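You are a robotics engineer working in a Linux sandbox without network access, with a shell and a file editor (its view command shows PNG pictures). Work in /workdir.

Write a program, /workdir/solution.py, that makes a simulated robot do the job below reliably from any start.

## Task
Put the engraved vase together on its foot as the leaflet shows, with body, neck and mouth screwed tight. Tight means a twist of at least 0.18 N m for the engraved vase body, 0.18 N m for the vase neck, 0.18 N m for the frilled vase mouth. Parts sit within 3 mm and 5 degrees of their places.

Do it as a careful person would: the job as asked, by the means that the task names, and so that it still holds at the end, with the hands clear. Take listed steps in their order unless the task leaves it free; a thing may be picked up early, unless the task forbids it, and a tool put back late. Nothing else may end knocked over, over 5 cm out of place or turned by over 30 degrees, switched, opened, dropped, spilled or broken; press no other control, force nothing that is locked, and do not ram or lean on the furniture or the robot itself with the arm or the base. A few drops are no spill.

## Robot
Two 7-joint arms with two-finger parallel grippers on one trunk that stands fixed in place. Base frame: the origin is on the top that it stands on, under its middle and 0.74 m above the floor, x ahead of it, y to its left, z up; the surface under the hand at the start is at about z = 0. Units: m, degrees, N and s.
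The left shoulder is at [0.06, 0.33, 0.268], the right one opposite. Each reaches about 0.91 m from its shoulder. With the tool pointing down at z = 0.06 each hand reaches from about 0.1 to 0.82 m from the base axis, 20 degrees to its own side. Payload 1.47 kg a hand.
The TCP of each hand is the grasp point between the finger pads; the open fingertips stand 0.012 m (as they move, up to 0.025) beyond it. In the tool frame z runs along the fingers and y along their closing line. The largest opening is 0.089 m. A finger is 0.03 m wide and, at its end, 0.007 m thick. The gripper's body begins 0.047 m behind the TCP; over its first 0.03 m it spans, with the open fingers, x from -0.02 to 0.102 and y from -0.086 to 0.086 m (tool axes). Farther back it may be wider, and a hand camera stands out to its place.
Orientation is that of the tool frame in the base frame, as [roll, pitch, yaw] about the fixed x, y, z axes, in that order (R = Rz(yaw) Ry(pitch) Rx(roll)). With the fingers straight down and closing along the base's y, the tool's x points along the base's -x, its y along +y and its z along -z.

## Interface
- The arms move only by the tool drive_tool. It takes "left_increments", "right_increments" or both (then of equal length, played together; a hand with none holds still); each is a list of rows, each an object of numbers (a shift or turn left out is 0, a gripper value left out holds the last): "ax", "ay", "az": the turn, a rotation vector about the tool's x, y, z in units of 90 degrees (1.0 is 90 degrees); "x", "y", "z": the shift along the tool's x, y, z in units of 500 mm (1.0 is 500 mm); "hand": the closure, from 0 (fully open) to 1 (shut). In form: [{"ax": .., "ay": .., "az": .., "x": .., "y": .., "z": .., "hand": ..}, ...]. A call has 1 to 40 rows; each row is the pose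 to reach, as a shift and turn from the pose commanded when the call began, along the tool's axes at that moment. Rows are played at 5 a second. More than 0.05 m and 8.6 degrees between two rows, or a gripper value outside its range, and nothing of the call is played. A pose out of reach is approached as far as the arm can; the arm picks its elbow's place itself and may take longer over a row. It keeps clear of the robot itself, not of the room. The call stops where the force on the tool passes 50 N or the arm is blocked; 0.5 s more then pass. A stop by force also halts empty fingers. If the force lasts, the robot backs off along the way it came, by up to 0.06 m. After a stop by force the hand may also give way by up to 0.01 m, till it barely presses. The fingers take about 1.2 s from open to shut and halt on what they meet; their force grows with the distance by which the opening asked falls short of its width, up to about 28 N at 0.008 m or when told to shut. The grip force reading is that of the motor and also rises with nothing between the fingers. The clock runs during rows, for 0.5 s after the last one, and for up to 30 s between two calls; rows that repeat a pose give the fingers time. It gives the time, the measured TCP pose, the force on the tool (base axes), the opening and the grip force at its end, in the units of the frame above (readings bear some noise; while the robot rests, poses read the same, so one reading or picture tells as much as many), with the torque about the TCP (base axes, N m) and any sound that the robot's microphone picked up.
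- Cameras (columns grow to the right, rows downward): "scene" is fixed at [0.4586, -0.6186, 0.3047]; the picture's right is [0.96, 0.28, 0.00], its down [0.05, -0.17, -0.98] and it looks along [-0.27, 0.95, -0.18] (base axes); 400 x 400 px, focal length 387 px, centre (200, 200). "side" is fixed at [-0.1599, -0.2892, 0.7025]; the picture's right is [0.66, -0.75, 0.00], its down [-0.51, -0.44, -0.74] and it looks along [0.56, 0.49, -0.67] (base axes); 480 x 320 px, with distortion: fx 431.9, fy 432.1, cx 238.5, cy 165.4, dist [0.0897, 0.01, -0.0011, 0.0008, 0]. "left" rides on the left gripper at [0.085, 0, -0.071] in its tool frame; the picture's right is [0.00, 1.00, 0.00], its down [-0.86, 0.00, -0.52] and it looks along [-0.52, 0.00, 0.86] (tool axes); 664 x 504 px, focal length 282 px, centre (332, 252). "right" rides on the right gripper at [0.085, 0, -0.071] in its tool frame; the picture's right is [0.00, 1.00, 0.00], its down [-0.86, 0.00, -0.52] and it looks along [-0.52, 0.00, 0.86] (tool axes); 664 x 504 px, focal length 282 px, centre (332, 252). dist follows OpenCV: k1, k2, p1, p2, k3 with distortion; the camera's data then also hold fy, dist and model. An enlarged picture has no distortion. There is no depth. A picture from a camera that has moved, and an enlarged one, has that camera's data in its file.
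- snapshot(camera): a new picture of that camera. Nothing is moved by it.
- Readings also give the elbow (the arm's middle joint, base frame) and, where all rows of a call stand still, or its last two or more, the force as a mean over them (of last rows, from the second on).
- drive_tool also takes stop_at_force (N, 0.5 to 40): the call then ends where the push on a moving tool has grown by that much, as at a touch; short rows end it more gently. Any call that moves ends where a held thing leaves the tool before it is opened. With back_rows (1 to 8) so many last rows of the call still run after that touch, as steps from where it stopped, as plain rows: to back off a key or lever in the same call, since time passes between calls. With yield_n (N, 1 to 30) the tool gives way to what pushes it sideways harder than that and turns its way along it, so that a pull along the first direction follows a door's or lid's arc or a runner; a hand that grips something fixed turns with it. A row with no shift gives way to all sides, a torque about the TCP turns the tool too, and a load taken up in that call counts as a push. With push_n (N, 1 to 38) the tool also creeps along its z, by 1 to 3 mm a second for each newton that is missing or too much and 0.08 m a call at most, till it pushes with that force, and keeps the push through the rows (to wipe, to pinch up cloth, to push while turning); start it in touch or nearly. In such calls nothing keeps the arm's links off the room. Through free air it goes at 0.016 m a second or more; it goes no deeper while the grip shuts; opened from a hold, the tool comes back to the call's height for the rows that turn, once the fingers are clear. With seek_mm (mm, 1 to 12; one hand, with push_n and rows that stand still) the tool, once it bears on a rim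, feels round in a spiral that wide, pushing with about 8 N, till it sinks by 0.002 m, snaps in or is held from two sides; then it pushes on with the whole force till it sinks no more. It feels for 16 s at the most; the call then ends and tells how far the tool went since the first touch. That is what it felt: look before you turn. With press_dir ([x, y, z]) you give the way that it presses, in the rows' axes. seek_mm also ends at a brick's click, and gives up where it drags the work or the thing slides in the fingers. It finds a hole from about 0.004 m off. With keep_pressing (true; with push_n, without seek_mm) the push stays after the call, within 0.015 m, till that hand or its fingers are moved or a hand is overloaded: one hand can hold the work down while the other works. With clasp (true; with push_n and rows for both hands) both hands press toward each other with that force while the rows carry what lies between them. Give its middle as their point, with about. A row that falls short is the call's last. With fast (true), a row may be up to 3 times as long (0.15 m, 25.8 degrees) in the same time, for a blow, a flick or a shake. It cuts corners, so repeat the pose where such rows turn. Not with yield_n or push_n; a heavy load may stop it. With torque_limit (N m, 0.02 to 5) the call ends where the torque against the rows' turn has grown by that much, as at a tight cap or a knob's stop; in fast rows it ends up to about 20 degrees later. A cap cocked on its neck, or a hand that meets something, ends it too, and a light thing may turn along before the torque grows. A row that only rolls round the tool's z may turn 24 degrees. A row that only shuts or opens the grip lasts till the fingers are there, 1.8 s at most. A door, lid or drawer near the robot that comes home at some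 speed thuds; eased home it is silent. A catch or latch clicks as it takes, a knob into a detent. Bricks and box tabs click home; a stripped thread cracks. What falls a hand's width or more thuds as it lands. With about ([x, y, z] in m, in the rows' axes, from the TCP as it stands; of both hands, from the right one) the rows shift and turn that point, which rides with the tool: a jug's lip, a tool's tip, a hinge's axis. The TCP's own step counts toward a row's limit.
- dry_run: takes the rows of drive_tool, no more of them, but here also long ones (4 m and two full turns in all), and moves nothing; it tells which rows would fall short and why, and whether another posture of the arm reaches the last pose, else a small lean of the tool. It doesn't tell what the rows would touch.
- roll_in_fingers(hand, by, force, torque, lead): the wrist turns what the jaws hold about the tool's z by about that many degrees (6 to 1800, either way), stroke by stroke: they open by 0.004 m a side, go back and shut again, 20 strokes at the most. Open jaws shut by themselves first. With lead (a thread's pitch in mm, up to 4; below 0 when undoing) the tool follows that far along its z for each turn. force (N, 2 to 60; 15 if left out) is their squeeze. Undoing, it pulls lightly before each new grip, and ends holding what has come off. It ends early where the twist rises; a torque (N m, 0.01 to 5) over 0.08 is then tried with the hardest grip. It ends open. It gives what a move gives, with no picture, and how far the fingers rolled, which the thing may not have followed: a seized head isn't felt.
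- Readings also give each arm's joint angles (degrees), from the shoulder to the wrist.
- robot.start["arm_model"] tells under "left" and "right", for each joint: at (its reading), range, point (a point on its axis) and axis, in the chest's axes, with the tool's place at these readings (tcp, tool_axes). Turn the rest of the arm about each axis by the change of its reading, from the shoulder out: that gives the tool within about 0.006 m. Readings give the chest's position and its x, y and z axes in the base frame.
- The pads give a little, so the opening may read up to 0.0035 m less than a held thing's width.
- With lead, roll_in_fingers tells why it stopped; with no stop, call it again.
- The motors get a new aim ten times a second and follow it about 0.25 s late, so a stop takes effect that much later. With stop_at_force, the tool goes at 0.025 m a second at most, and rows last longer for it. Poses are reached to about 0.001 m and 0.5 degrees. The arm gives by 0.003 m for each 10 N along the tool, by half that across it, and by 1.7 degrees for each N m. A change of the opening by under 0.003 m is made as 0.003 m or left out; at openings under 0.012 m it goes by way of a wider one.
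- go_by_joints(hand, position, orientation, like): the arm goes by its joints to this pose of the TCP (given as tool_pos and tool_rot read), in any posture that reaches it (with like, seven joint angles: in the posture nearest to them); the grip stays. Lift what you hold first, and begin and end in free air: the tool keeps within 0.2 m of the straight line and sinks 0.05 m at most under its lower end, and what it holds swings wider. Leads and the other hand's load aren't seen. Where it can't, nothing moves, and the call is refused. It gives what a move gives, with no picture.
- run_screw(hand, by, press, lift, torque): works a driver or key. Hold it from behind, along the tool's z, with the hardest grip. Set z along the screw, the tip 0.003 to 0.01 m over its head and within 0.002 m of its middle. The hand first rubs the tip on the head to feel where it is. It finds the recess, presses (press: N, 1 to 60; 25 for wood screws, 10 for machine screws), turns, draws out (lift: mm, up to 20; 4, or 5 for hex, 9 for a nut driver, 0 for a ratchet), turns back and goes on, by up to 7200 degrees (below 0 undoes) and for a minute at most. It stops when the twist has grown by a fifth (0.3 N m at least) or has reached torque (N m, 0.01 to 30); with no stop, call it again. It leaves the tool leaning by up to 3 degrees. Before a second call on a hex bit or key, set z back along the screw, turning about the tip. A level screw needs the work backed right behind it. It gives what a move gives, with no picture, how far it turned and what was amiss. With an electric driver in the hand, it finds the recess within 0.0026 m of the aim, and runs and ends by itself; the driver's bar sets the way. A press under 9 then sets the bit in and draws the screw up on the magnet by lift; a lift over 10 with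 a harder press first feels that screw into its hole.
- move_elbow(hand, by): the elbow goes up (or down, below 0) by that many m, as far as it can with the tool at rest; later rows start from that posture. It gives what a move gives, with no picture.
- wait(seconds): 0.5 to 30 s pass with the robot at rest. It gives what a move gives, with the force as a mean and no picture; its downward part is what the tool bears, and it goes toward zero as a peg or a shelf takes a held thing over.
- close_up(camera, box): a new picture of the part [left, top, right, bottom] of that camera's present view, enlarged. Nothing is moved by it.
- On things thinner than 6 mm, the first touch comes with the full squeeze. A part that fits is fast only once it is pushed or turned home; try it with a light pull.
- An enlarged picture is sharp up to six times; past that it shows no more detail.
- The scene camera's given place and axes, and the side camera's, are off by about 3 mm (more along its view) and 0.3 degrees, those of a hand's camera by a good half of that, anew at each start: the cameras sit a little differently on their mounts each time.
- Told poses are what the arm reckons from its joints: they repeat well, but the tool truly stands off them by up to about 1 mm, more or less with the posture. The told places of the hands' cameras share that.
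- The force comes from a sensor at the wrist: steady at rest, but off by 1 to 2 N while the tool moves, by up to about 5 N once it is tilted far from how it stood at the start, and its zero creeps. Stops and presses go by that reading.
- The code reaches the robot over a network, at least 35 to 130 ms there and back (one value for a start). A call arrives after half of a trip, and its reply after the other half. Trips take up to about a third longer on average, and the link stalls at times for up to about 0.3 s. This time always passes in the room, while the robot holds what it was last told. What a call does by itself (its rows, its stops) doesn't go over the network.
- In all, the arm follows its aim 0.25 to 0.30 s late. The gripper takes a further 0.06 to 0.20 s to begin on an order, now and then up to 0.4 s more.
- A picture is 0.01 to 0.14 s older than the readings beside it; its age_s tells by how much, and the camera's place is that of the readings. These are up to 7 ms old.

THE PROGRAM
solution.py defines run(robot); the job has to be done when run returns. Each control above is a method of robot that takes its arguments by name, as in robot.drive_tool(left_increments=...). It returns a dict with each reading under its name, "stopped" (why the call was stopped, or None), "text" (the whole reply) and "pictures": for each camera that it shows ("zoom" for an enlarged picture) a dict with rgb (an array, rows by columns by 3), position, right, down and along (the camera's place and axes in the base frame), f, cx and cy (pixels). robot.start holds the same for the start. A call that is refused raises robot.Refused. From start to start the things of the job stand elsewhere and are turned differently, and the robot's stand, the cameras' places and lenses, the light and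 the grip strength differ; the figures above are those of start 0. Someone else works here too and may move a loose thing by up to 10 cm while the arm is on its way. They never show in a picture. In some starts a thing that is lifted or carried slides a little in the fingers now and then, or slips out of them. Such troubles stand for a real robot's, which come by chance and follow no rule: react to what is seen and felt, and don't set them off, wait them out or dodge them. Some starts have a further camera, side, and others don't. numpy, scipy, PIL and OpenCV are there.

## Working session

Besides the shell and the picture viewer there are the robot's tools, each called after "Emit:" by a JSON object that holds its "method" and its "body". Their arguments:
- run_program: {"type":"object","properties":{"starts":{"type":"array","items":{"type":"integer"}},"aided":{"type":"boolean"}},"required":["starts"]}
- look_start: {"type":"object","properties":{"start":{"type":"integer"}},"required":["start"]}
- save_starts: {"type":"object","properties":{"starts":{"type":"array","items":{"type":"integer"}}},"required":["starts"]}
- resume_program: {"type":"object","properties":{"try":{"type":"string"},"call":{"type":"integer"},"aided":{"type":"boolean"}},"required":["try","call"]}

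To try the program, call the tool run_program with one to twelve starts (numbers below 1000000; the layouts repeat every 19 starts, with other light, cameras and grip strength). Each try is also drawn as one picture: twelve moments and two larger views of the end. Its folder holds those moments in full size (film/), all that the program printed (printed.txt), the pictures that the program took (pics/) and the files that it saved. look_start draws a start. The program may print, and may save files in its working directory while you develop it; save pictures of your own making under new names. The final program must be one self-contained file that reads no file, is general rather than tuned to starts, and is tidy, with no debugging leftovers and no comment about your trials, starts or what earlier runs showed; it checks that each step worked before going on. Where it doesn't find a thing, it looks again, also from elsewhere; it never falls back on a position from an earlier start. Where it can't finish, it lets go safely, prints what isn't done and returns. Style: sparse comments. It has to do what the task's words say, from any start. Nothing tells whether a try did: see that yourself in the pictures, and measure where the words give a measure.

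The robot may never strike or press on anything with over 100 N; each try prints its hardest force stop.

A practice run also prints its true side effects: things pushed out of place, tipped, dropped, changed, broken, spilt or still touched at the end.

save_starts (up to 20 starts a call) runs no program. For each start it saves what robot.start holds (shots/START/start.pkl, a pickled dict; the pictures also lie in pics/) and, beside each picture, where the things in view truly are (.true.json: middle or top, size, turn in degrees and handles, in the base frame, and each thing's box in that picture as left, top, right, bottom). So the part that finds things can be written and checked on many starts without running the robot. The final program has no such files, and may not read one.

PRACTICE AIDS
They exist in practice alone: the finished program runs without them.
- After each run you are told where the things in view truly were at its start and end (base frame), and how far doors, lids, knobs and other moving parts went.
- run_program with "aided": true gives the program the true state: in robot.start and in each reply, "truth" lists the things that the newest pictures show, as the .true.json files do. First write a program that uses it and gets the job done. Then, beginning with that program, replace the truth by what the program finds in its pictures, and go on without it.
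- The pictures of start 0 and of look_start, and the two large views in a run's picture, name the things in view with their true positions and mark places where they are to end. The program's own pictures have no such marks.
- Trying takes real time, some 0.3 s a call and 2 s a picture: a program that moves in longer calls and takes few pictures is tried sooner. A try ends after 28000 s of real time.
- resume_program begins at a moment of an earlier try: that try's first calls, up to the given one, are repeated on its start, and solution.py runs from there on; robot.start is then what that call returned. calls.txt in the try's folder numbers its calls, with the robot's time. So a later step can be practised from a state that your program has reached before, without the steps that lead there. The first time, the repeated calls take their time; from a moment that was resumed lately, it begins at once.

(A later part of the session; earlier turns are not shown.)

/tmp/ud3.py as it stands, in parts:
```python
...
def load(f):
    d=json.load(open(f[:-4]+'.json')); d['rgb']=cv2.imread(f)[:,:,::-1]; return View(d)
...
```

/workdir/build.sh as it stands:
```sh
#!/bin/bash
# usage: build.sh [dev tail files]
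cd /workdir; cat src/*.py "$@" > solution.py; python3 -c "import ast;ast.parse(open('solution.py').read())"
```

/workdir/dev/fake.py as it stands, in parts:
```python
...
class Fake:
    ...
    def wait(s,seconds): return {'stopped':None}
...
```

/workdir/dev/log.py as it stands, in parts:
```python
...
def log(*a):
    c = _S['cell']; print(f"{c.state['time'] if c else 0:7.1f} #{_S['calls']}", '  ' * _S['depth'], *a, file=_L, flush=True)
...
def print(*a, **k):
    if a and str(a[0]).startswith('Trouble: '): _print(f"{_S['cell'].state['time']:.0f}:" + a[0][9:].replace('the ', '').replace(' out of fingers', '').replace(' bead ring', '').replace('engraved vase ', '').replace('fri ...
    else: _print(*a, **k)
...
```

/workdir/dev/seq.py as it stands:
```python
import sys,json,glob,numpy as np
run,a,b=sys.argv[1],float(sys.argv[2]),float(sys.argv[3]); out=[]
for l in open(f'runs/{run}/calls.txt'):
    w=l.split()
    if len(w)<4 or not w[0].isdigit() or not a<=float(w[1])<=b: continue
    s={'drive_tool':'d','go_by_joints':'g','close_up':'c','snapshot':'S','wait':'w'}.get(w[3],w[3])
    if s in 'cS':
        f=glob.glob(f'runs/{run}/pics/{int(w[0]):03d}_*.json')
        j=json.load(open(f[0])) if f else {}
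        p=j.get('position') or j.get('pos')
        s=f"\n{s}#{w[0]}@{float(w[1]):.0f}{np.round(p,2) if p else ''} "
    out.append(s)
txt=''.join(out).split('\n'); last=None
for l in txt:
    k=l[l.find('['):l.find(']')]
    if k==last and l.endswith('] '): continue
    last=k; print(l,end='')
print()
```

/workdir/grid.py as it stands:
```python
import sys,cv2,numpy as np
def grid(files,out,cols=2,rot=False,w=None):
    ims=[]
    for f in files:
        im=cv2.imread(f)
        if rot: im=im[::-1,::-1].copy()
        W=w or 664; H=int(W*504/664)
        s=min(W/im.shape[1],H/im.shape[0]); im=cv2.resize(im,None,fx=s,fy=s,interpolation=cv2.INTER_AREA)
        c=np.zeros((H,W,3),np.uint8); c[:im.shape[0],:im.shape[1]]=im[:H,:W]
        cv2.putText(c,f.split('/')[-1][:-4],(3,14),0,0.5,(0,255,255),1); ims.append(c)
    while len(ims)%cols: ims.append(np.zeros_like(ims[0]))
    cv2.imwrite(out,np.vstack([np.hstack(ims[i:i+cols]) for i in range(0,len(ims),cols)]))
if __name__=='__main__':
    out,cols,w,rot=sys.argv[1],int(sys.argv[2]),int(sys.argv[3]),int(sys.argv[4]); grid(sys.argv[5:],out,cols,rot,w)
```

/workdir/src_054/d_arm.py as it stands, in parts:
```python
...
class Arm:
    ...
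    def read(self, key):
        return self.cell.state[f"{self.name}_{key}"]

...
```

```bash
cd /workdir; P=runs/054_start502/pics; sed -n '268,338p' runs/054_start502/calls.txt | awk '{printf "%s:%s:%s ", $1,$2,substr($4,1,2)}'; echo; ls $P | grep png | awk -F_ '$1>=268 && $1<=338' | tr '\n' ' '; python3 grid.py v/c9_502a.png 4 320 0 $(ls $P/*.png | awk -F/ '{split($NF,a,"_"); if (a[1]>=268 && a[1]<=338 && !(a[1]>=290&&a[1]<=294) && !(a[1]>=316&&a[1]<=319)) print}')
```

```text
268:417.0:dr 269:419.8:go 270:422.4:go 271:424.5:go 272:427.1:go 273:430.3:go 274:430.4:cl 275:432.2:dr 276:432.3:cl 277:433.3:dr 278:436.6:dr 279:438.0:dr 280:439.0:dr 281:440.1:dr 282:440.2:cl 283:441.4:go 284:443.5:go 285:445.1:go 286:447.3:go 287:450.2:go 288:452.0:go 289:452.1:sn 290:453.5:cl 291:455.1:cl 292:457.6:cl 293:459.1:cl 294:460.6:cl 295:464.3:dr 296:466.0:go 297:467.6:go 298:467.7:cl 299:468.7:dr 300:472.0:dr 301:473.4:dr 302:474.3:dr 303:475.4:dr 304:475.5:cl 305:476.6:go 306:478.9:go 307:480.9:dr 308:481.0:cl 309:482.9:dr 310:485.7:go 311:487.5:go 312:489.1:go 313:490.9:go 314:492.7:go 315:492.9:sn 316:493.1:cl 317:494.1:cl 318:495.1:cl 319:496.2:cl 320:499.8:dr 321:503.7:go 322:505.4:dr 323:505.5:cl 324:507.4:dr 325:507.5:cl 326:509.7:dr 327:509.8:cl 328:511.7:dr 329:511.8:cl 330:515.1:go 331:518.5:go 332:521.0:go 333:523.5:go 334:523.6:sn 335:523.8:cl 336:524.6:cl 337:525.5:cl 338:526.4:cl 
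268_zoom.png 269_zoom.png 279_zoom.png 281_zoom.png 286_zoom.png 288_zoom.png 302_left.png 303_zoom.png 304_zoom.png 305_zoom.png 306_zoom.png 314_zoom.png 316_zoom.png 322_zoom.png 329_left.png 330_zoom.png 332_zoom.png 333_zoom.png 334_zoom.png 335_zoom.png 
```

View /workdir/v/c9_502a.png

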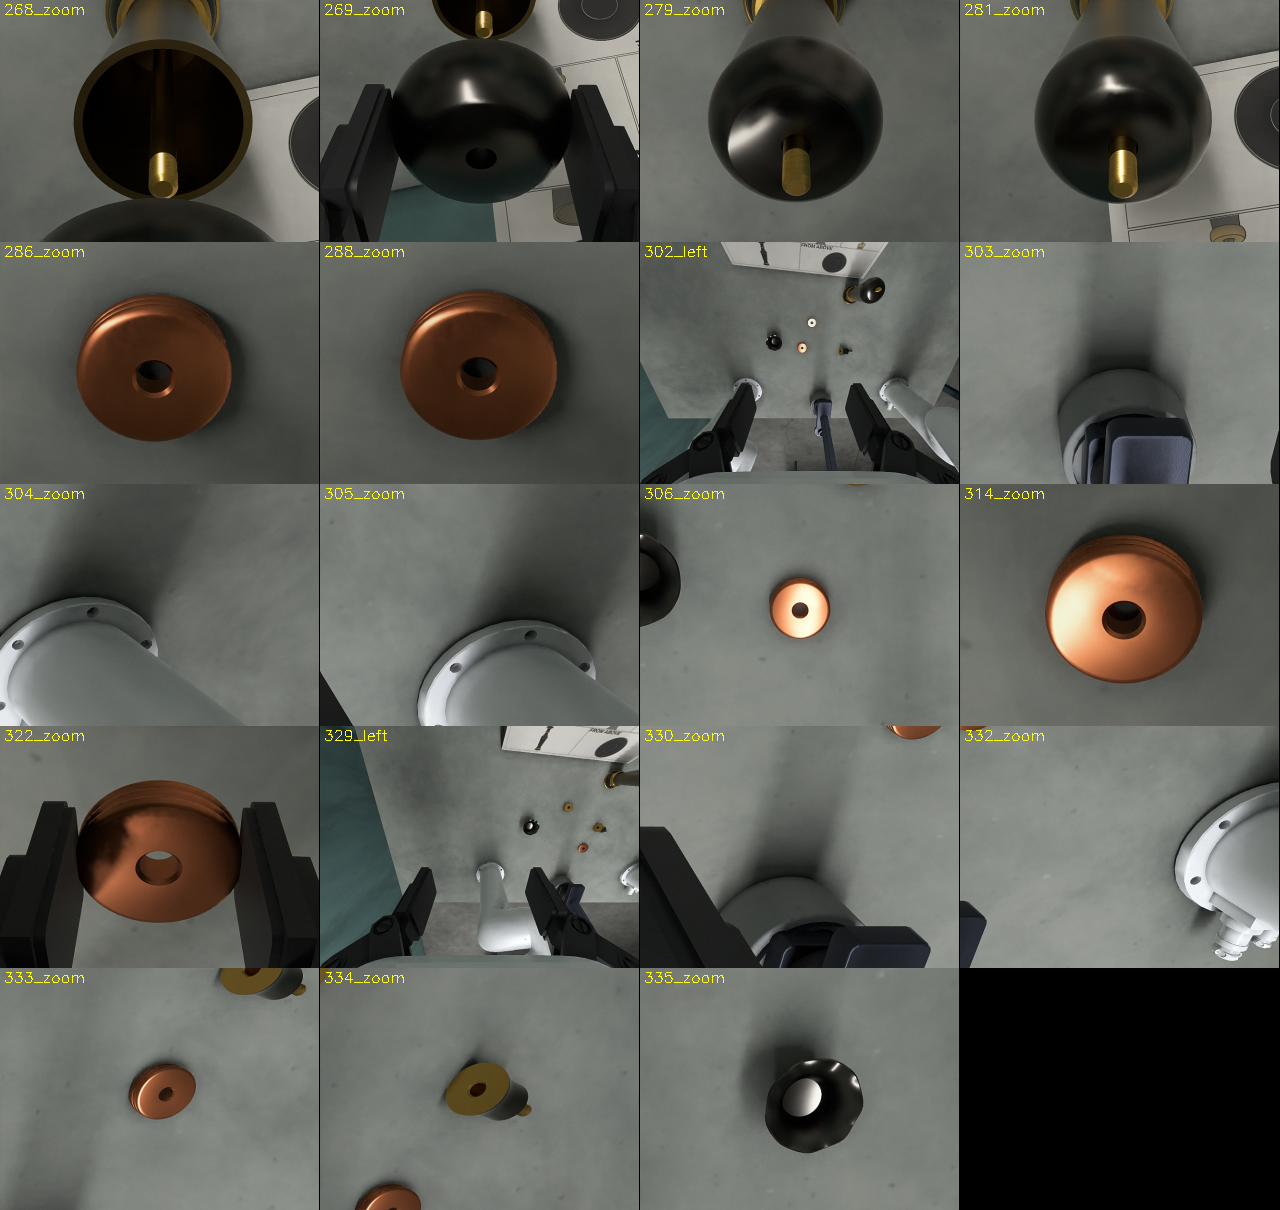

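```bash
cd /workdir; P=runs/054_start502/pics; ls $P | grep png | awk -F_ '$1>=336 && $1<=385' | tr '\n' ' '; sed -n '336,372p' runs/054_start502/calls.txt | awk '{printf "%s:%s:%s ", $1,$2,substr($4,1,2)}'; head -30 runs/054_start502/calls.txt | awk '{printf "%s:%s:%s ", $1,$2,substr($4,1,2)}'; ls $P | grep png | head -24 | tr '\n' ' '; python3 grid.py v/c9_502b.png 4 320 0 $(ls $P/*.png | awk -F/ '{split($NF,a,"_"); if (a[1]>=336 && a[1]<=372) print}' | head -16)
```

```text
339_zoom.png 345_zoom.png 350_zoom.png 357_right.png 358_zoom.png 359_zoom.png 360_zoom.png 361_zoom.png 366_zoom.png 368_zoom.png 370_zoom.png 372_zoom.png 377_left.png 378_zoom.png 379_zoom.png 380_zoom.png 381_zoom.png 383_left.png 384_zoom.png 385_zoom.png 336:524.6:cl 337:525.5:cl 338:526.4:cl 339:530.2:go 340:530.3:sn 341:530.5:cl 342:530.9:cl 343:531.2:cl 344:531.4:cl 345:534.8:go 346:534.9:sn 347:535.1:cl 348:535.4:cl 349:538.2:go 350:540.0:go 351:542.4:go 352:544.5:go 353:544.6:sn 354:544.8:cl 355:545.1:cl 356:545.3:cl 357:545.6:cl 358:548.0:go 359:548.1:sn 360:548.3:cl 361:548.6:cl 362:548.8:cl 363:549.1:cl 364:549.4:cl 365:551.3:go 366:553.2:go 367:554.9:go 368:555.1:sn 369:555.3:cl 370:557.9:go 371:560.3:go 372:561.8:go 1:2.3:go 2:4.5:go 3:9.0:go 4:9.1:sn 5:9.8:cl 6:12.9:cl 7:15.8:cl 8:18.7:cl 9:21.6:cl 10:24.3:cl 11:31.2:cl 12:34.0:cl 13:35.1:cl 14:37.6:cl 15:40.2:cl 16:43.5:dr 17:45.9:go 18:46.0:cl 19:47.0:dr 20:47.9:dr 21:48.0:cl 22:49.9:dr 23:50.0:cl 24:51.9:dr 25:52.0:cl 26:53.5:dr 27:54.3:dr 28:54.5:cl 29:56.3:dr 30:56.5:cl 000_left.png 000_right.png 000_scene.png 000_side.png 005_left.png 006_zoom.png 007_zoom.png 008_zoom.png 010_zoom.png 011_zoom.png 013_zoom.png 014_zoom.png 016_zoom.png 017_zoom.png 018_zoom.png 020_zoom.png 024_zoom.png 027_zoom.png 030_zoom.png 032_zoom.png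 035_zoom.png 038_zoom.png 040_zoom.png 050_zoom.png 
```

View /workdir/v/c9_502b.png

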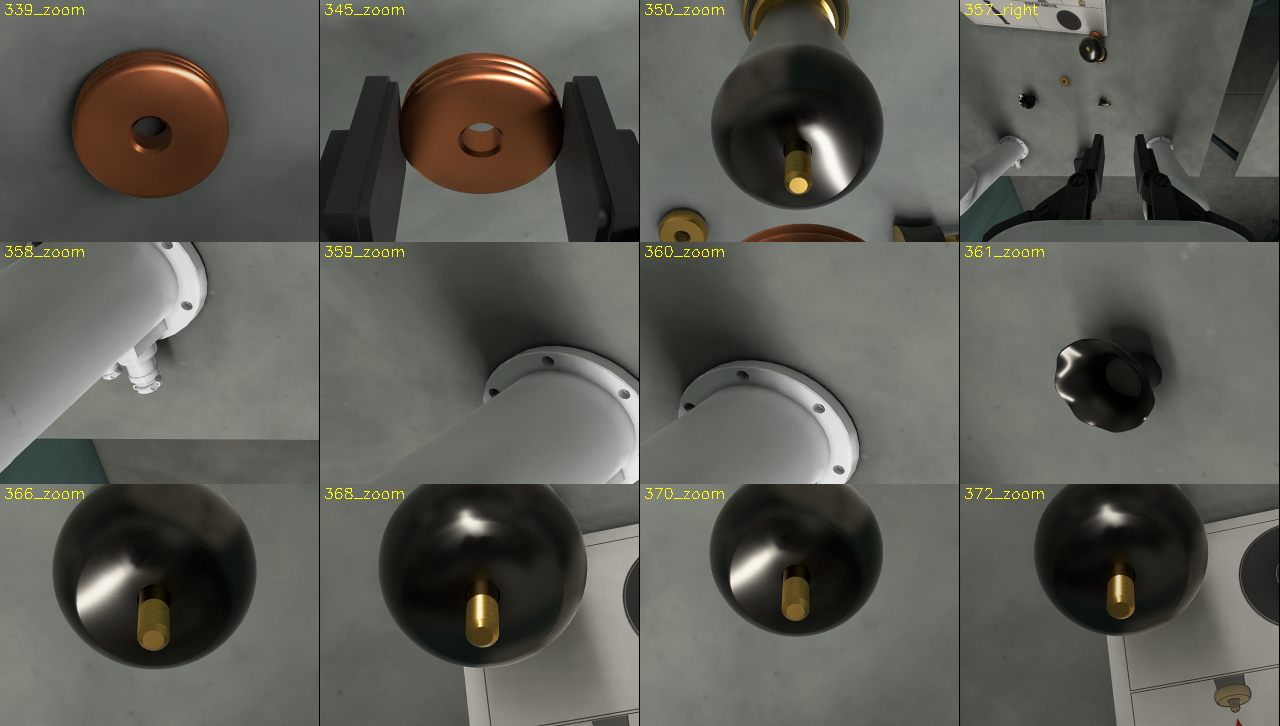

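```bash
cd /workdir; P=runs/054_start508/pics; python3 - <<'E'
import glob,json,numpy as np
fs=sorted(glob.glob('runs/054_start508/pics/*.json'))
print(json.load(open(fs[-1])).keys())
for f in fs:
    n=int(f.split('/')[-1][:3])
    if 500<n<800:
        j=json.load(open(f)); print(f.split('/')[-1][:5],np.round(j['position'],2),end=' ')
E
```

```text
dict_keys(['position', 'right', 'down', 'along', 'f', 'cx', 'cy', 'age_s'])
579_z [0.51 0.29 0.34] 581_z [0.38 0.35 0.34] 588_z [ 0.45 -0.34  0.17] 590_z [ 0.45 -0.34  0.17] 596_z [ 0.45 -0.34  0.16] 600_z [0.51 0.29 0.37] 604_l [0.41 0.1  0.52] 605_z [0.41 0.1  0.52] 606_z [0.41 0.1  0.52] 610_z [0.51 0.29 0.37] 612_z [0.38 0.35 0.37] 614_z [0.51 0.29 0.37] 616_z [0.38 0.35 0.37] 618_l [0.41 0.38 0.52] 619_z [0.41 0.38 0.52] 620_z [0.41 0.38 0.52] 621_z [0.41 0.38 0.52] 625_z [0.51 0.29 0.37] 627_z [0.37 0.34 0.37] 631_z [0.38 0.46 0.17] 637_z [0.38 0.46 0.16] 644_r [ 0.42 -0.15  0.52] 645_z [ 0.42 -0.15  0.52] 646_z [ 0.42 -0.15  0.52] 647_z [ 0.42 -0.15  0.52] 652_l [0.46 0.16 0.41] 654_l [0.35 0.6  0.41] 656_l [0.46 0.16 0.41] 657_z [0.46 0.16 0.41] 658_z [0.46 0.16 0.41] 659_z [0.46 0.16 0.41] 660_z [0.46 0.16 0.41] 662_l [0.35 0.6  0.42] 663_z [0.35 0.6  0.42] 664_z [0.35 0.6  0.42] 665_z [0.35 0.6  0.42] 666_z [0.35 0.6  0.42] 668_l [0.35 0.6  0.42] 669_z [0.35 0.6  0.42] 670_z [0.35 0.6  0.42] 671_z [0.35 0.6  0.42] 672_z [0.35 0.6  0.42] 674_l [0.36 0.32 0.48] 675_z [0.36 0.32 0.48] 676_z [0.36 0.32 0.48] 677_z [0.36 0.32 0.48] 679_z [0.36 0.32 0.48] 684_r [ 0.36 -0.17  0.48] 685_z [ 0.36 -0.17  0.48] 686_z [ 0.36 -0.17  0.48] 687_z [ 0.36 -0.17  0.48] 688_z [ 0.36 -0.17  0.48] 690_r [ 0.45 -0.15  0.41] 691_z [ 0.45 -0.15  0.41] 692_z [ 0.45 -0.15  0.41] 693_z [ 0.45 -0.15  0.41] 694_z [ 0.45 -0.15  0.41] 695_z [ 0.45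 -0.15  0.41] 696_z [ 0.45 -0.15  0.41] 700_l [0.53 0.52 0.49] 701_z [0.53 0.52 0.49] 702_z [0.53 0.52 0.49] 703_z [0.53 0.52 0.49] 720_r [ 0.49 -0.28  0.49] 721_z [ 0.49 -0.28  0.49] 725_z [0.52 0.14 0.17] 731_z [0.52 0.14 0.16] 735_z [0.43 0.11 0.17] 750_z [0.3  0.03 0.17] 756_z [0.3  0.03 0.16] 760_z [0.51 0.29 0.37] 762_z [0.37 0.34 0.37] 763_z [0.37 0.34 0.37] 773_z [0.5  0.31 0.34] 775_z [0.37 0.34 0.34] 779_z [ 0.46 -0.06  0.19] 781_z [ 0.47 -0.06  0.19] 787_z [ 0.47 -0.06  0.18] 790_z [0.51 0.29 0.39] 792_z [0.38 0.35 0.39] 793_z [0.38 0.35 0.39] 
```

View /workdir/runs/054_start508/film.png

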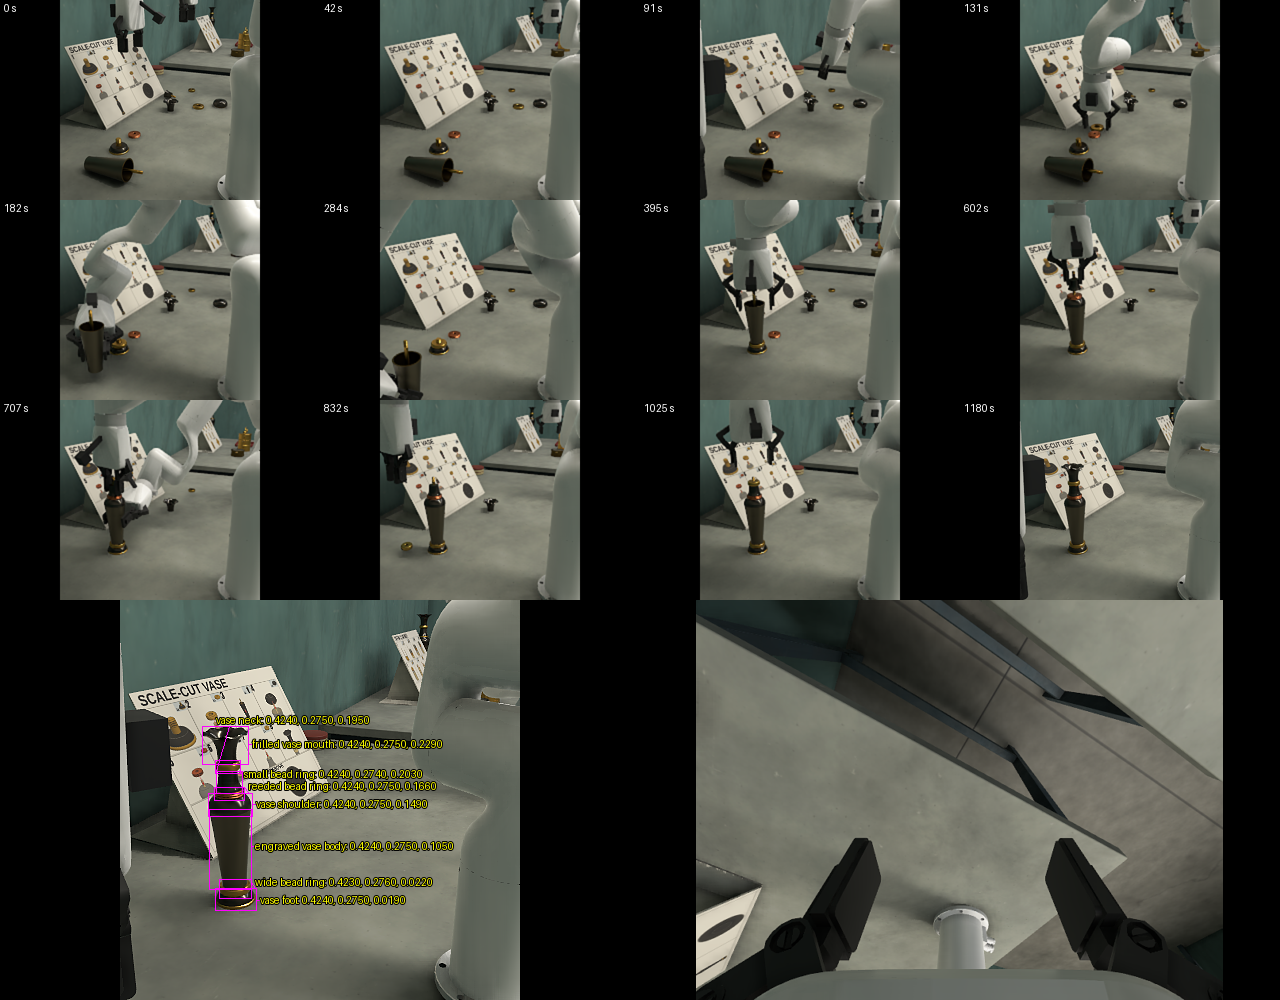

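```bash
cd /workdir; P=runs/054_start508/pics; python3 grid.py v/c9_508a.png 4 320 0 $(for n in 596 600 604 610 618 631 637 644 647 656 703 720 721 725 731 735; do ls $P/${n}_*.png; done); python3 dev/seq.py 054_start508 770 1010 | sed 's/\[[^]]*\]//g; s/c#[0-9]*@[0-9]* /c/g'
```

```text
ddddcggdcdgS#550@788 ccdgdcdcdcdcgS#564@806 cccdgdcdcdggcdddddcgggggS#589@839 cccggggS#597@850 gS#599@853 gS#601@858 ccccgS#607@861 ccccgS#613@865 ccccgS#619@874 ccggggS#628@888 ccccgS#634@893 ccccccgggS#644@902 cdgggddddddggdggS#663@938 cdggcdddddcgggcdddddddggggggcdddddcggdcdccdddd
```

View /workdir/v/c9_508a.png

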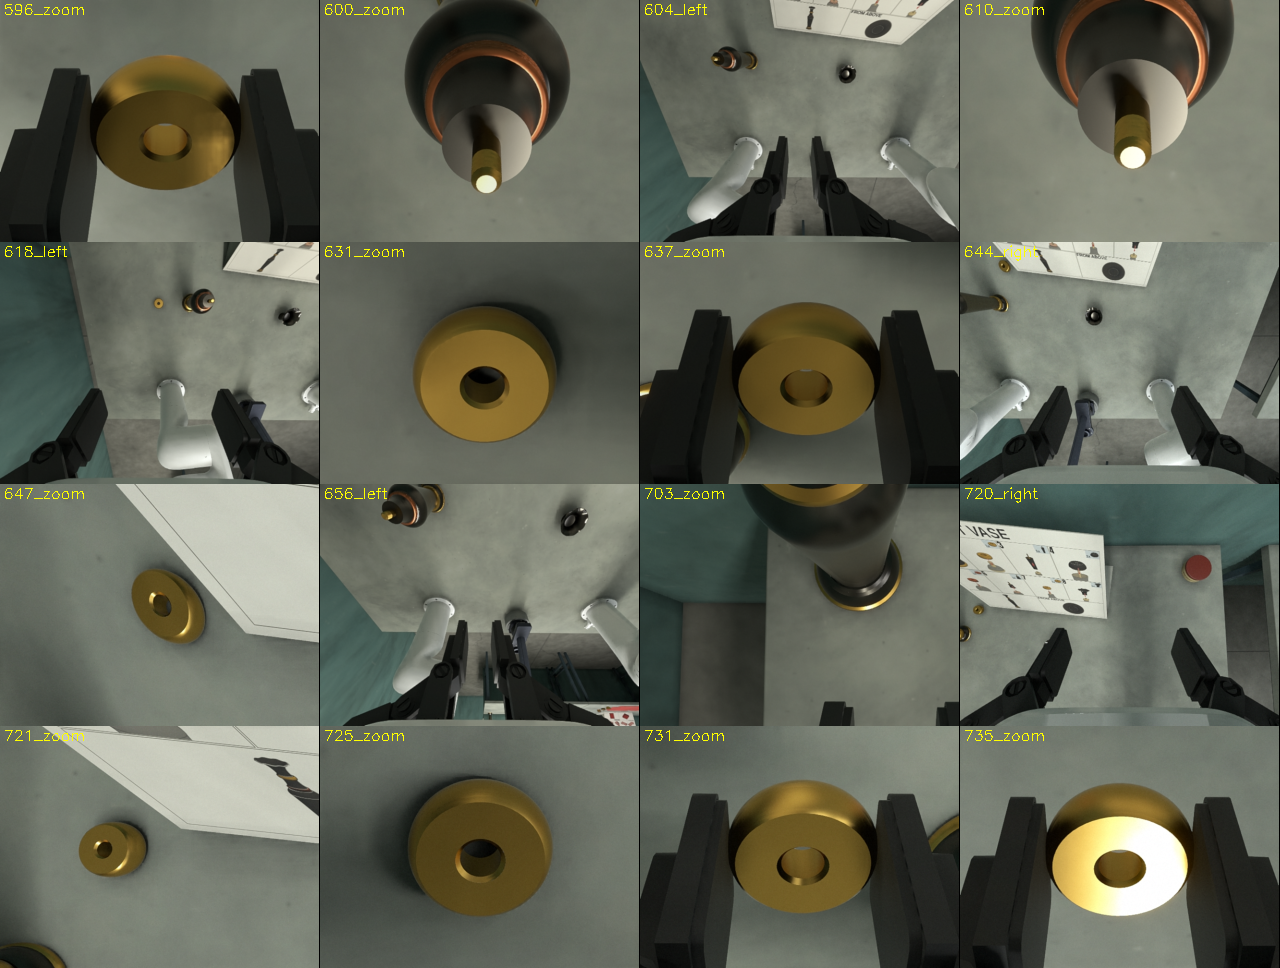

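```bash
cd /workdir; sed -n '535,552p;572,590p' runs/054_start508/calls.txt | awk '{printf "%s:%s:%s ", $1,$2,substr($4,1,2)}'; cat > solution.py <<'E'
def run(robot):
    s = robot.start
    print(s['time'], s['stopped'], s['left_grip_width'], s['left_gripper_force'], s['left_tool_pos'], s['right_grip_width'], s['right_tool_pos'])
    print([l for l in s['text'].split('\n') if not l.startswith(('left_', 'right_', 'chest', 'truth'))])
    r = robot.wait(seconds=2)
    print([l for l in r['text'].split('\n') if not l.startswith(('left_', 'right_', 'chest', 'truth'))])
E
```

```text
535:766.1:cl 536:767.1:dr 537:767.2:cl 538:769.0:dr 539:772.3:dr 540:773.7:dr 541:775.3:dr 542:776.6:dr 543:776.6:cl 544:779.8:go 545:781.4:go 546:783.0:dr 547:783.1:cl 548:784.8:dr 549:788.1:go 550:788.1:sn 551:788.3:cl 552:788.5:cl 572:815.0:dr 573:815.0:cl 574:816.9:dr 575:818.5:go 576:819.8:go 577:819.9:cl 578:820.8:dr 579:824.0:dr 580:825.6:dr 581:826.4:dr 582:827.4:dr 583:827.4:cl 584:829.5:go 585:831.7:go 586:834.0:go 587:836.5:go 588:839.0:go 589:839.1:sn 590:839.2:cl 
```

Emit:
{"method": "resume_program", "body": {"try": "054_start508", "call": 548}}

```text
start 508: the program ran to its end; ended at 791 s after 1 calls; force stops 0; side effects: sv small is still touched; picture: runs/056_start508/film.png
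truly, at the start (base frame, m): vase foot middle [0.419, 0.276, 0.019], turned 93.0 degrees; wide bead ring middle [0.287, -0.129, 0.006], turned -101.0 degrees; vase shoulder middle [0.21, -0.181, 0.013], turned 179.0 degrees; reeded bead ring middle [0.417, 0.181, 0.005], turned -140.0 degrees; small bead ring middle [0.368, -0.317, 0.006], turned 14.0 degrees; engraved vase body middle [0.366, 0.388, 0.025], turned -2.0 degrees; vase neck middle [0.428, -0.192, 0.013], turned -145.0 degrees; frilled vase mouth middle [0.381, -0.06, 0.02], turned 70.0 degrees; leaflet middle [0.592, -0.038, 0.133], turned -96.0 degrees
truly, at the end (base frame, m): vase foot middle [0.423, 0.281, 0.019], turned 7.0 degrees; wide bead ring middle [0.423, 0.282, 0.022], turned 131.0 degrees; vase shoulder middle [0.423, 0.281, 0.149], turned -62.0 degrees; reeded bead ring middle [0.423, 0.282, 0.166], turned -82.0 degrees; small bead ring middle [0.422, 0.278, 0.273], turned 150.0 degrees; engraved vase body middle [0.423, 0.281, 0.105], turned -19.0 degrees; vase neck middle [0.423, 0.281, 0.195], turned -152.0 degrees; frilled vase mouth middle [0.381, -0.06, 0.02], turned 70.0 degrees; polished show vase middle [0.655, 0.56, 0.201], turned -90.0 degrees; leaflet middle [0.592, -0.038, 0.133], turned -96.0 degrees
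788.9 None 0.0324 24.6 [0.4228, 0.2762, 0.2986] 0.0888 [0.2681, -0.6909, 0.2409]
['time: 788.9', "left joints allow a turn about the tool's z of: [360.0, -60.0]"]
['time: 791.4']
```

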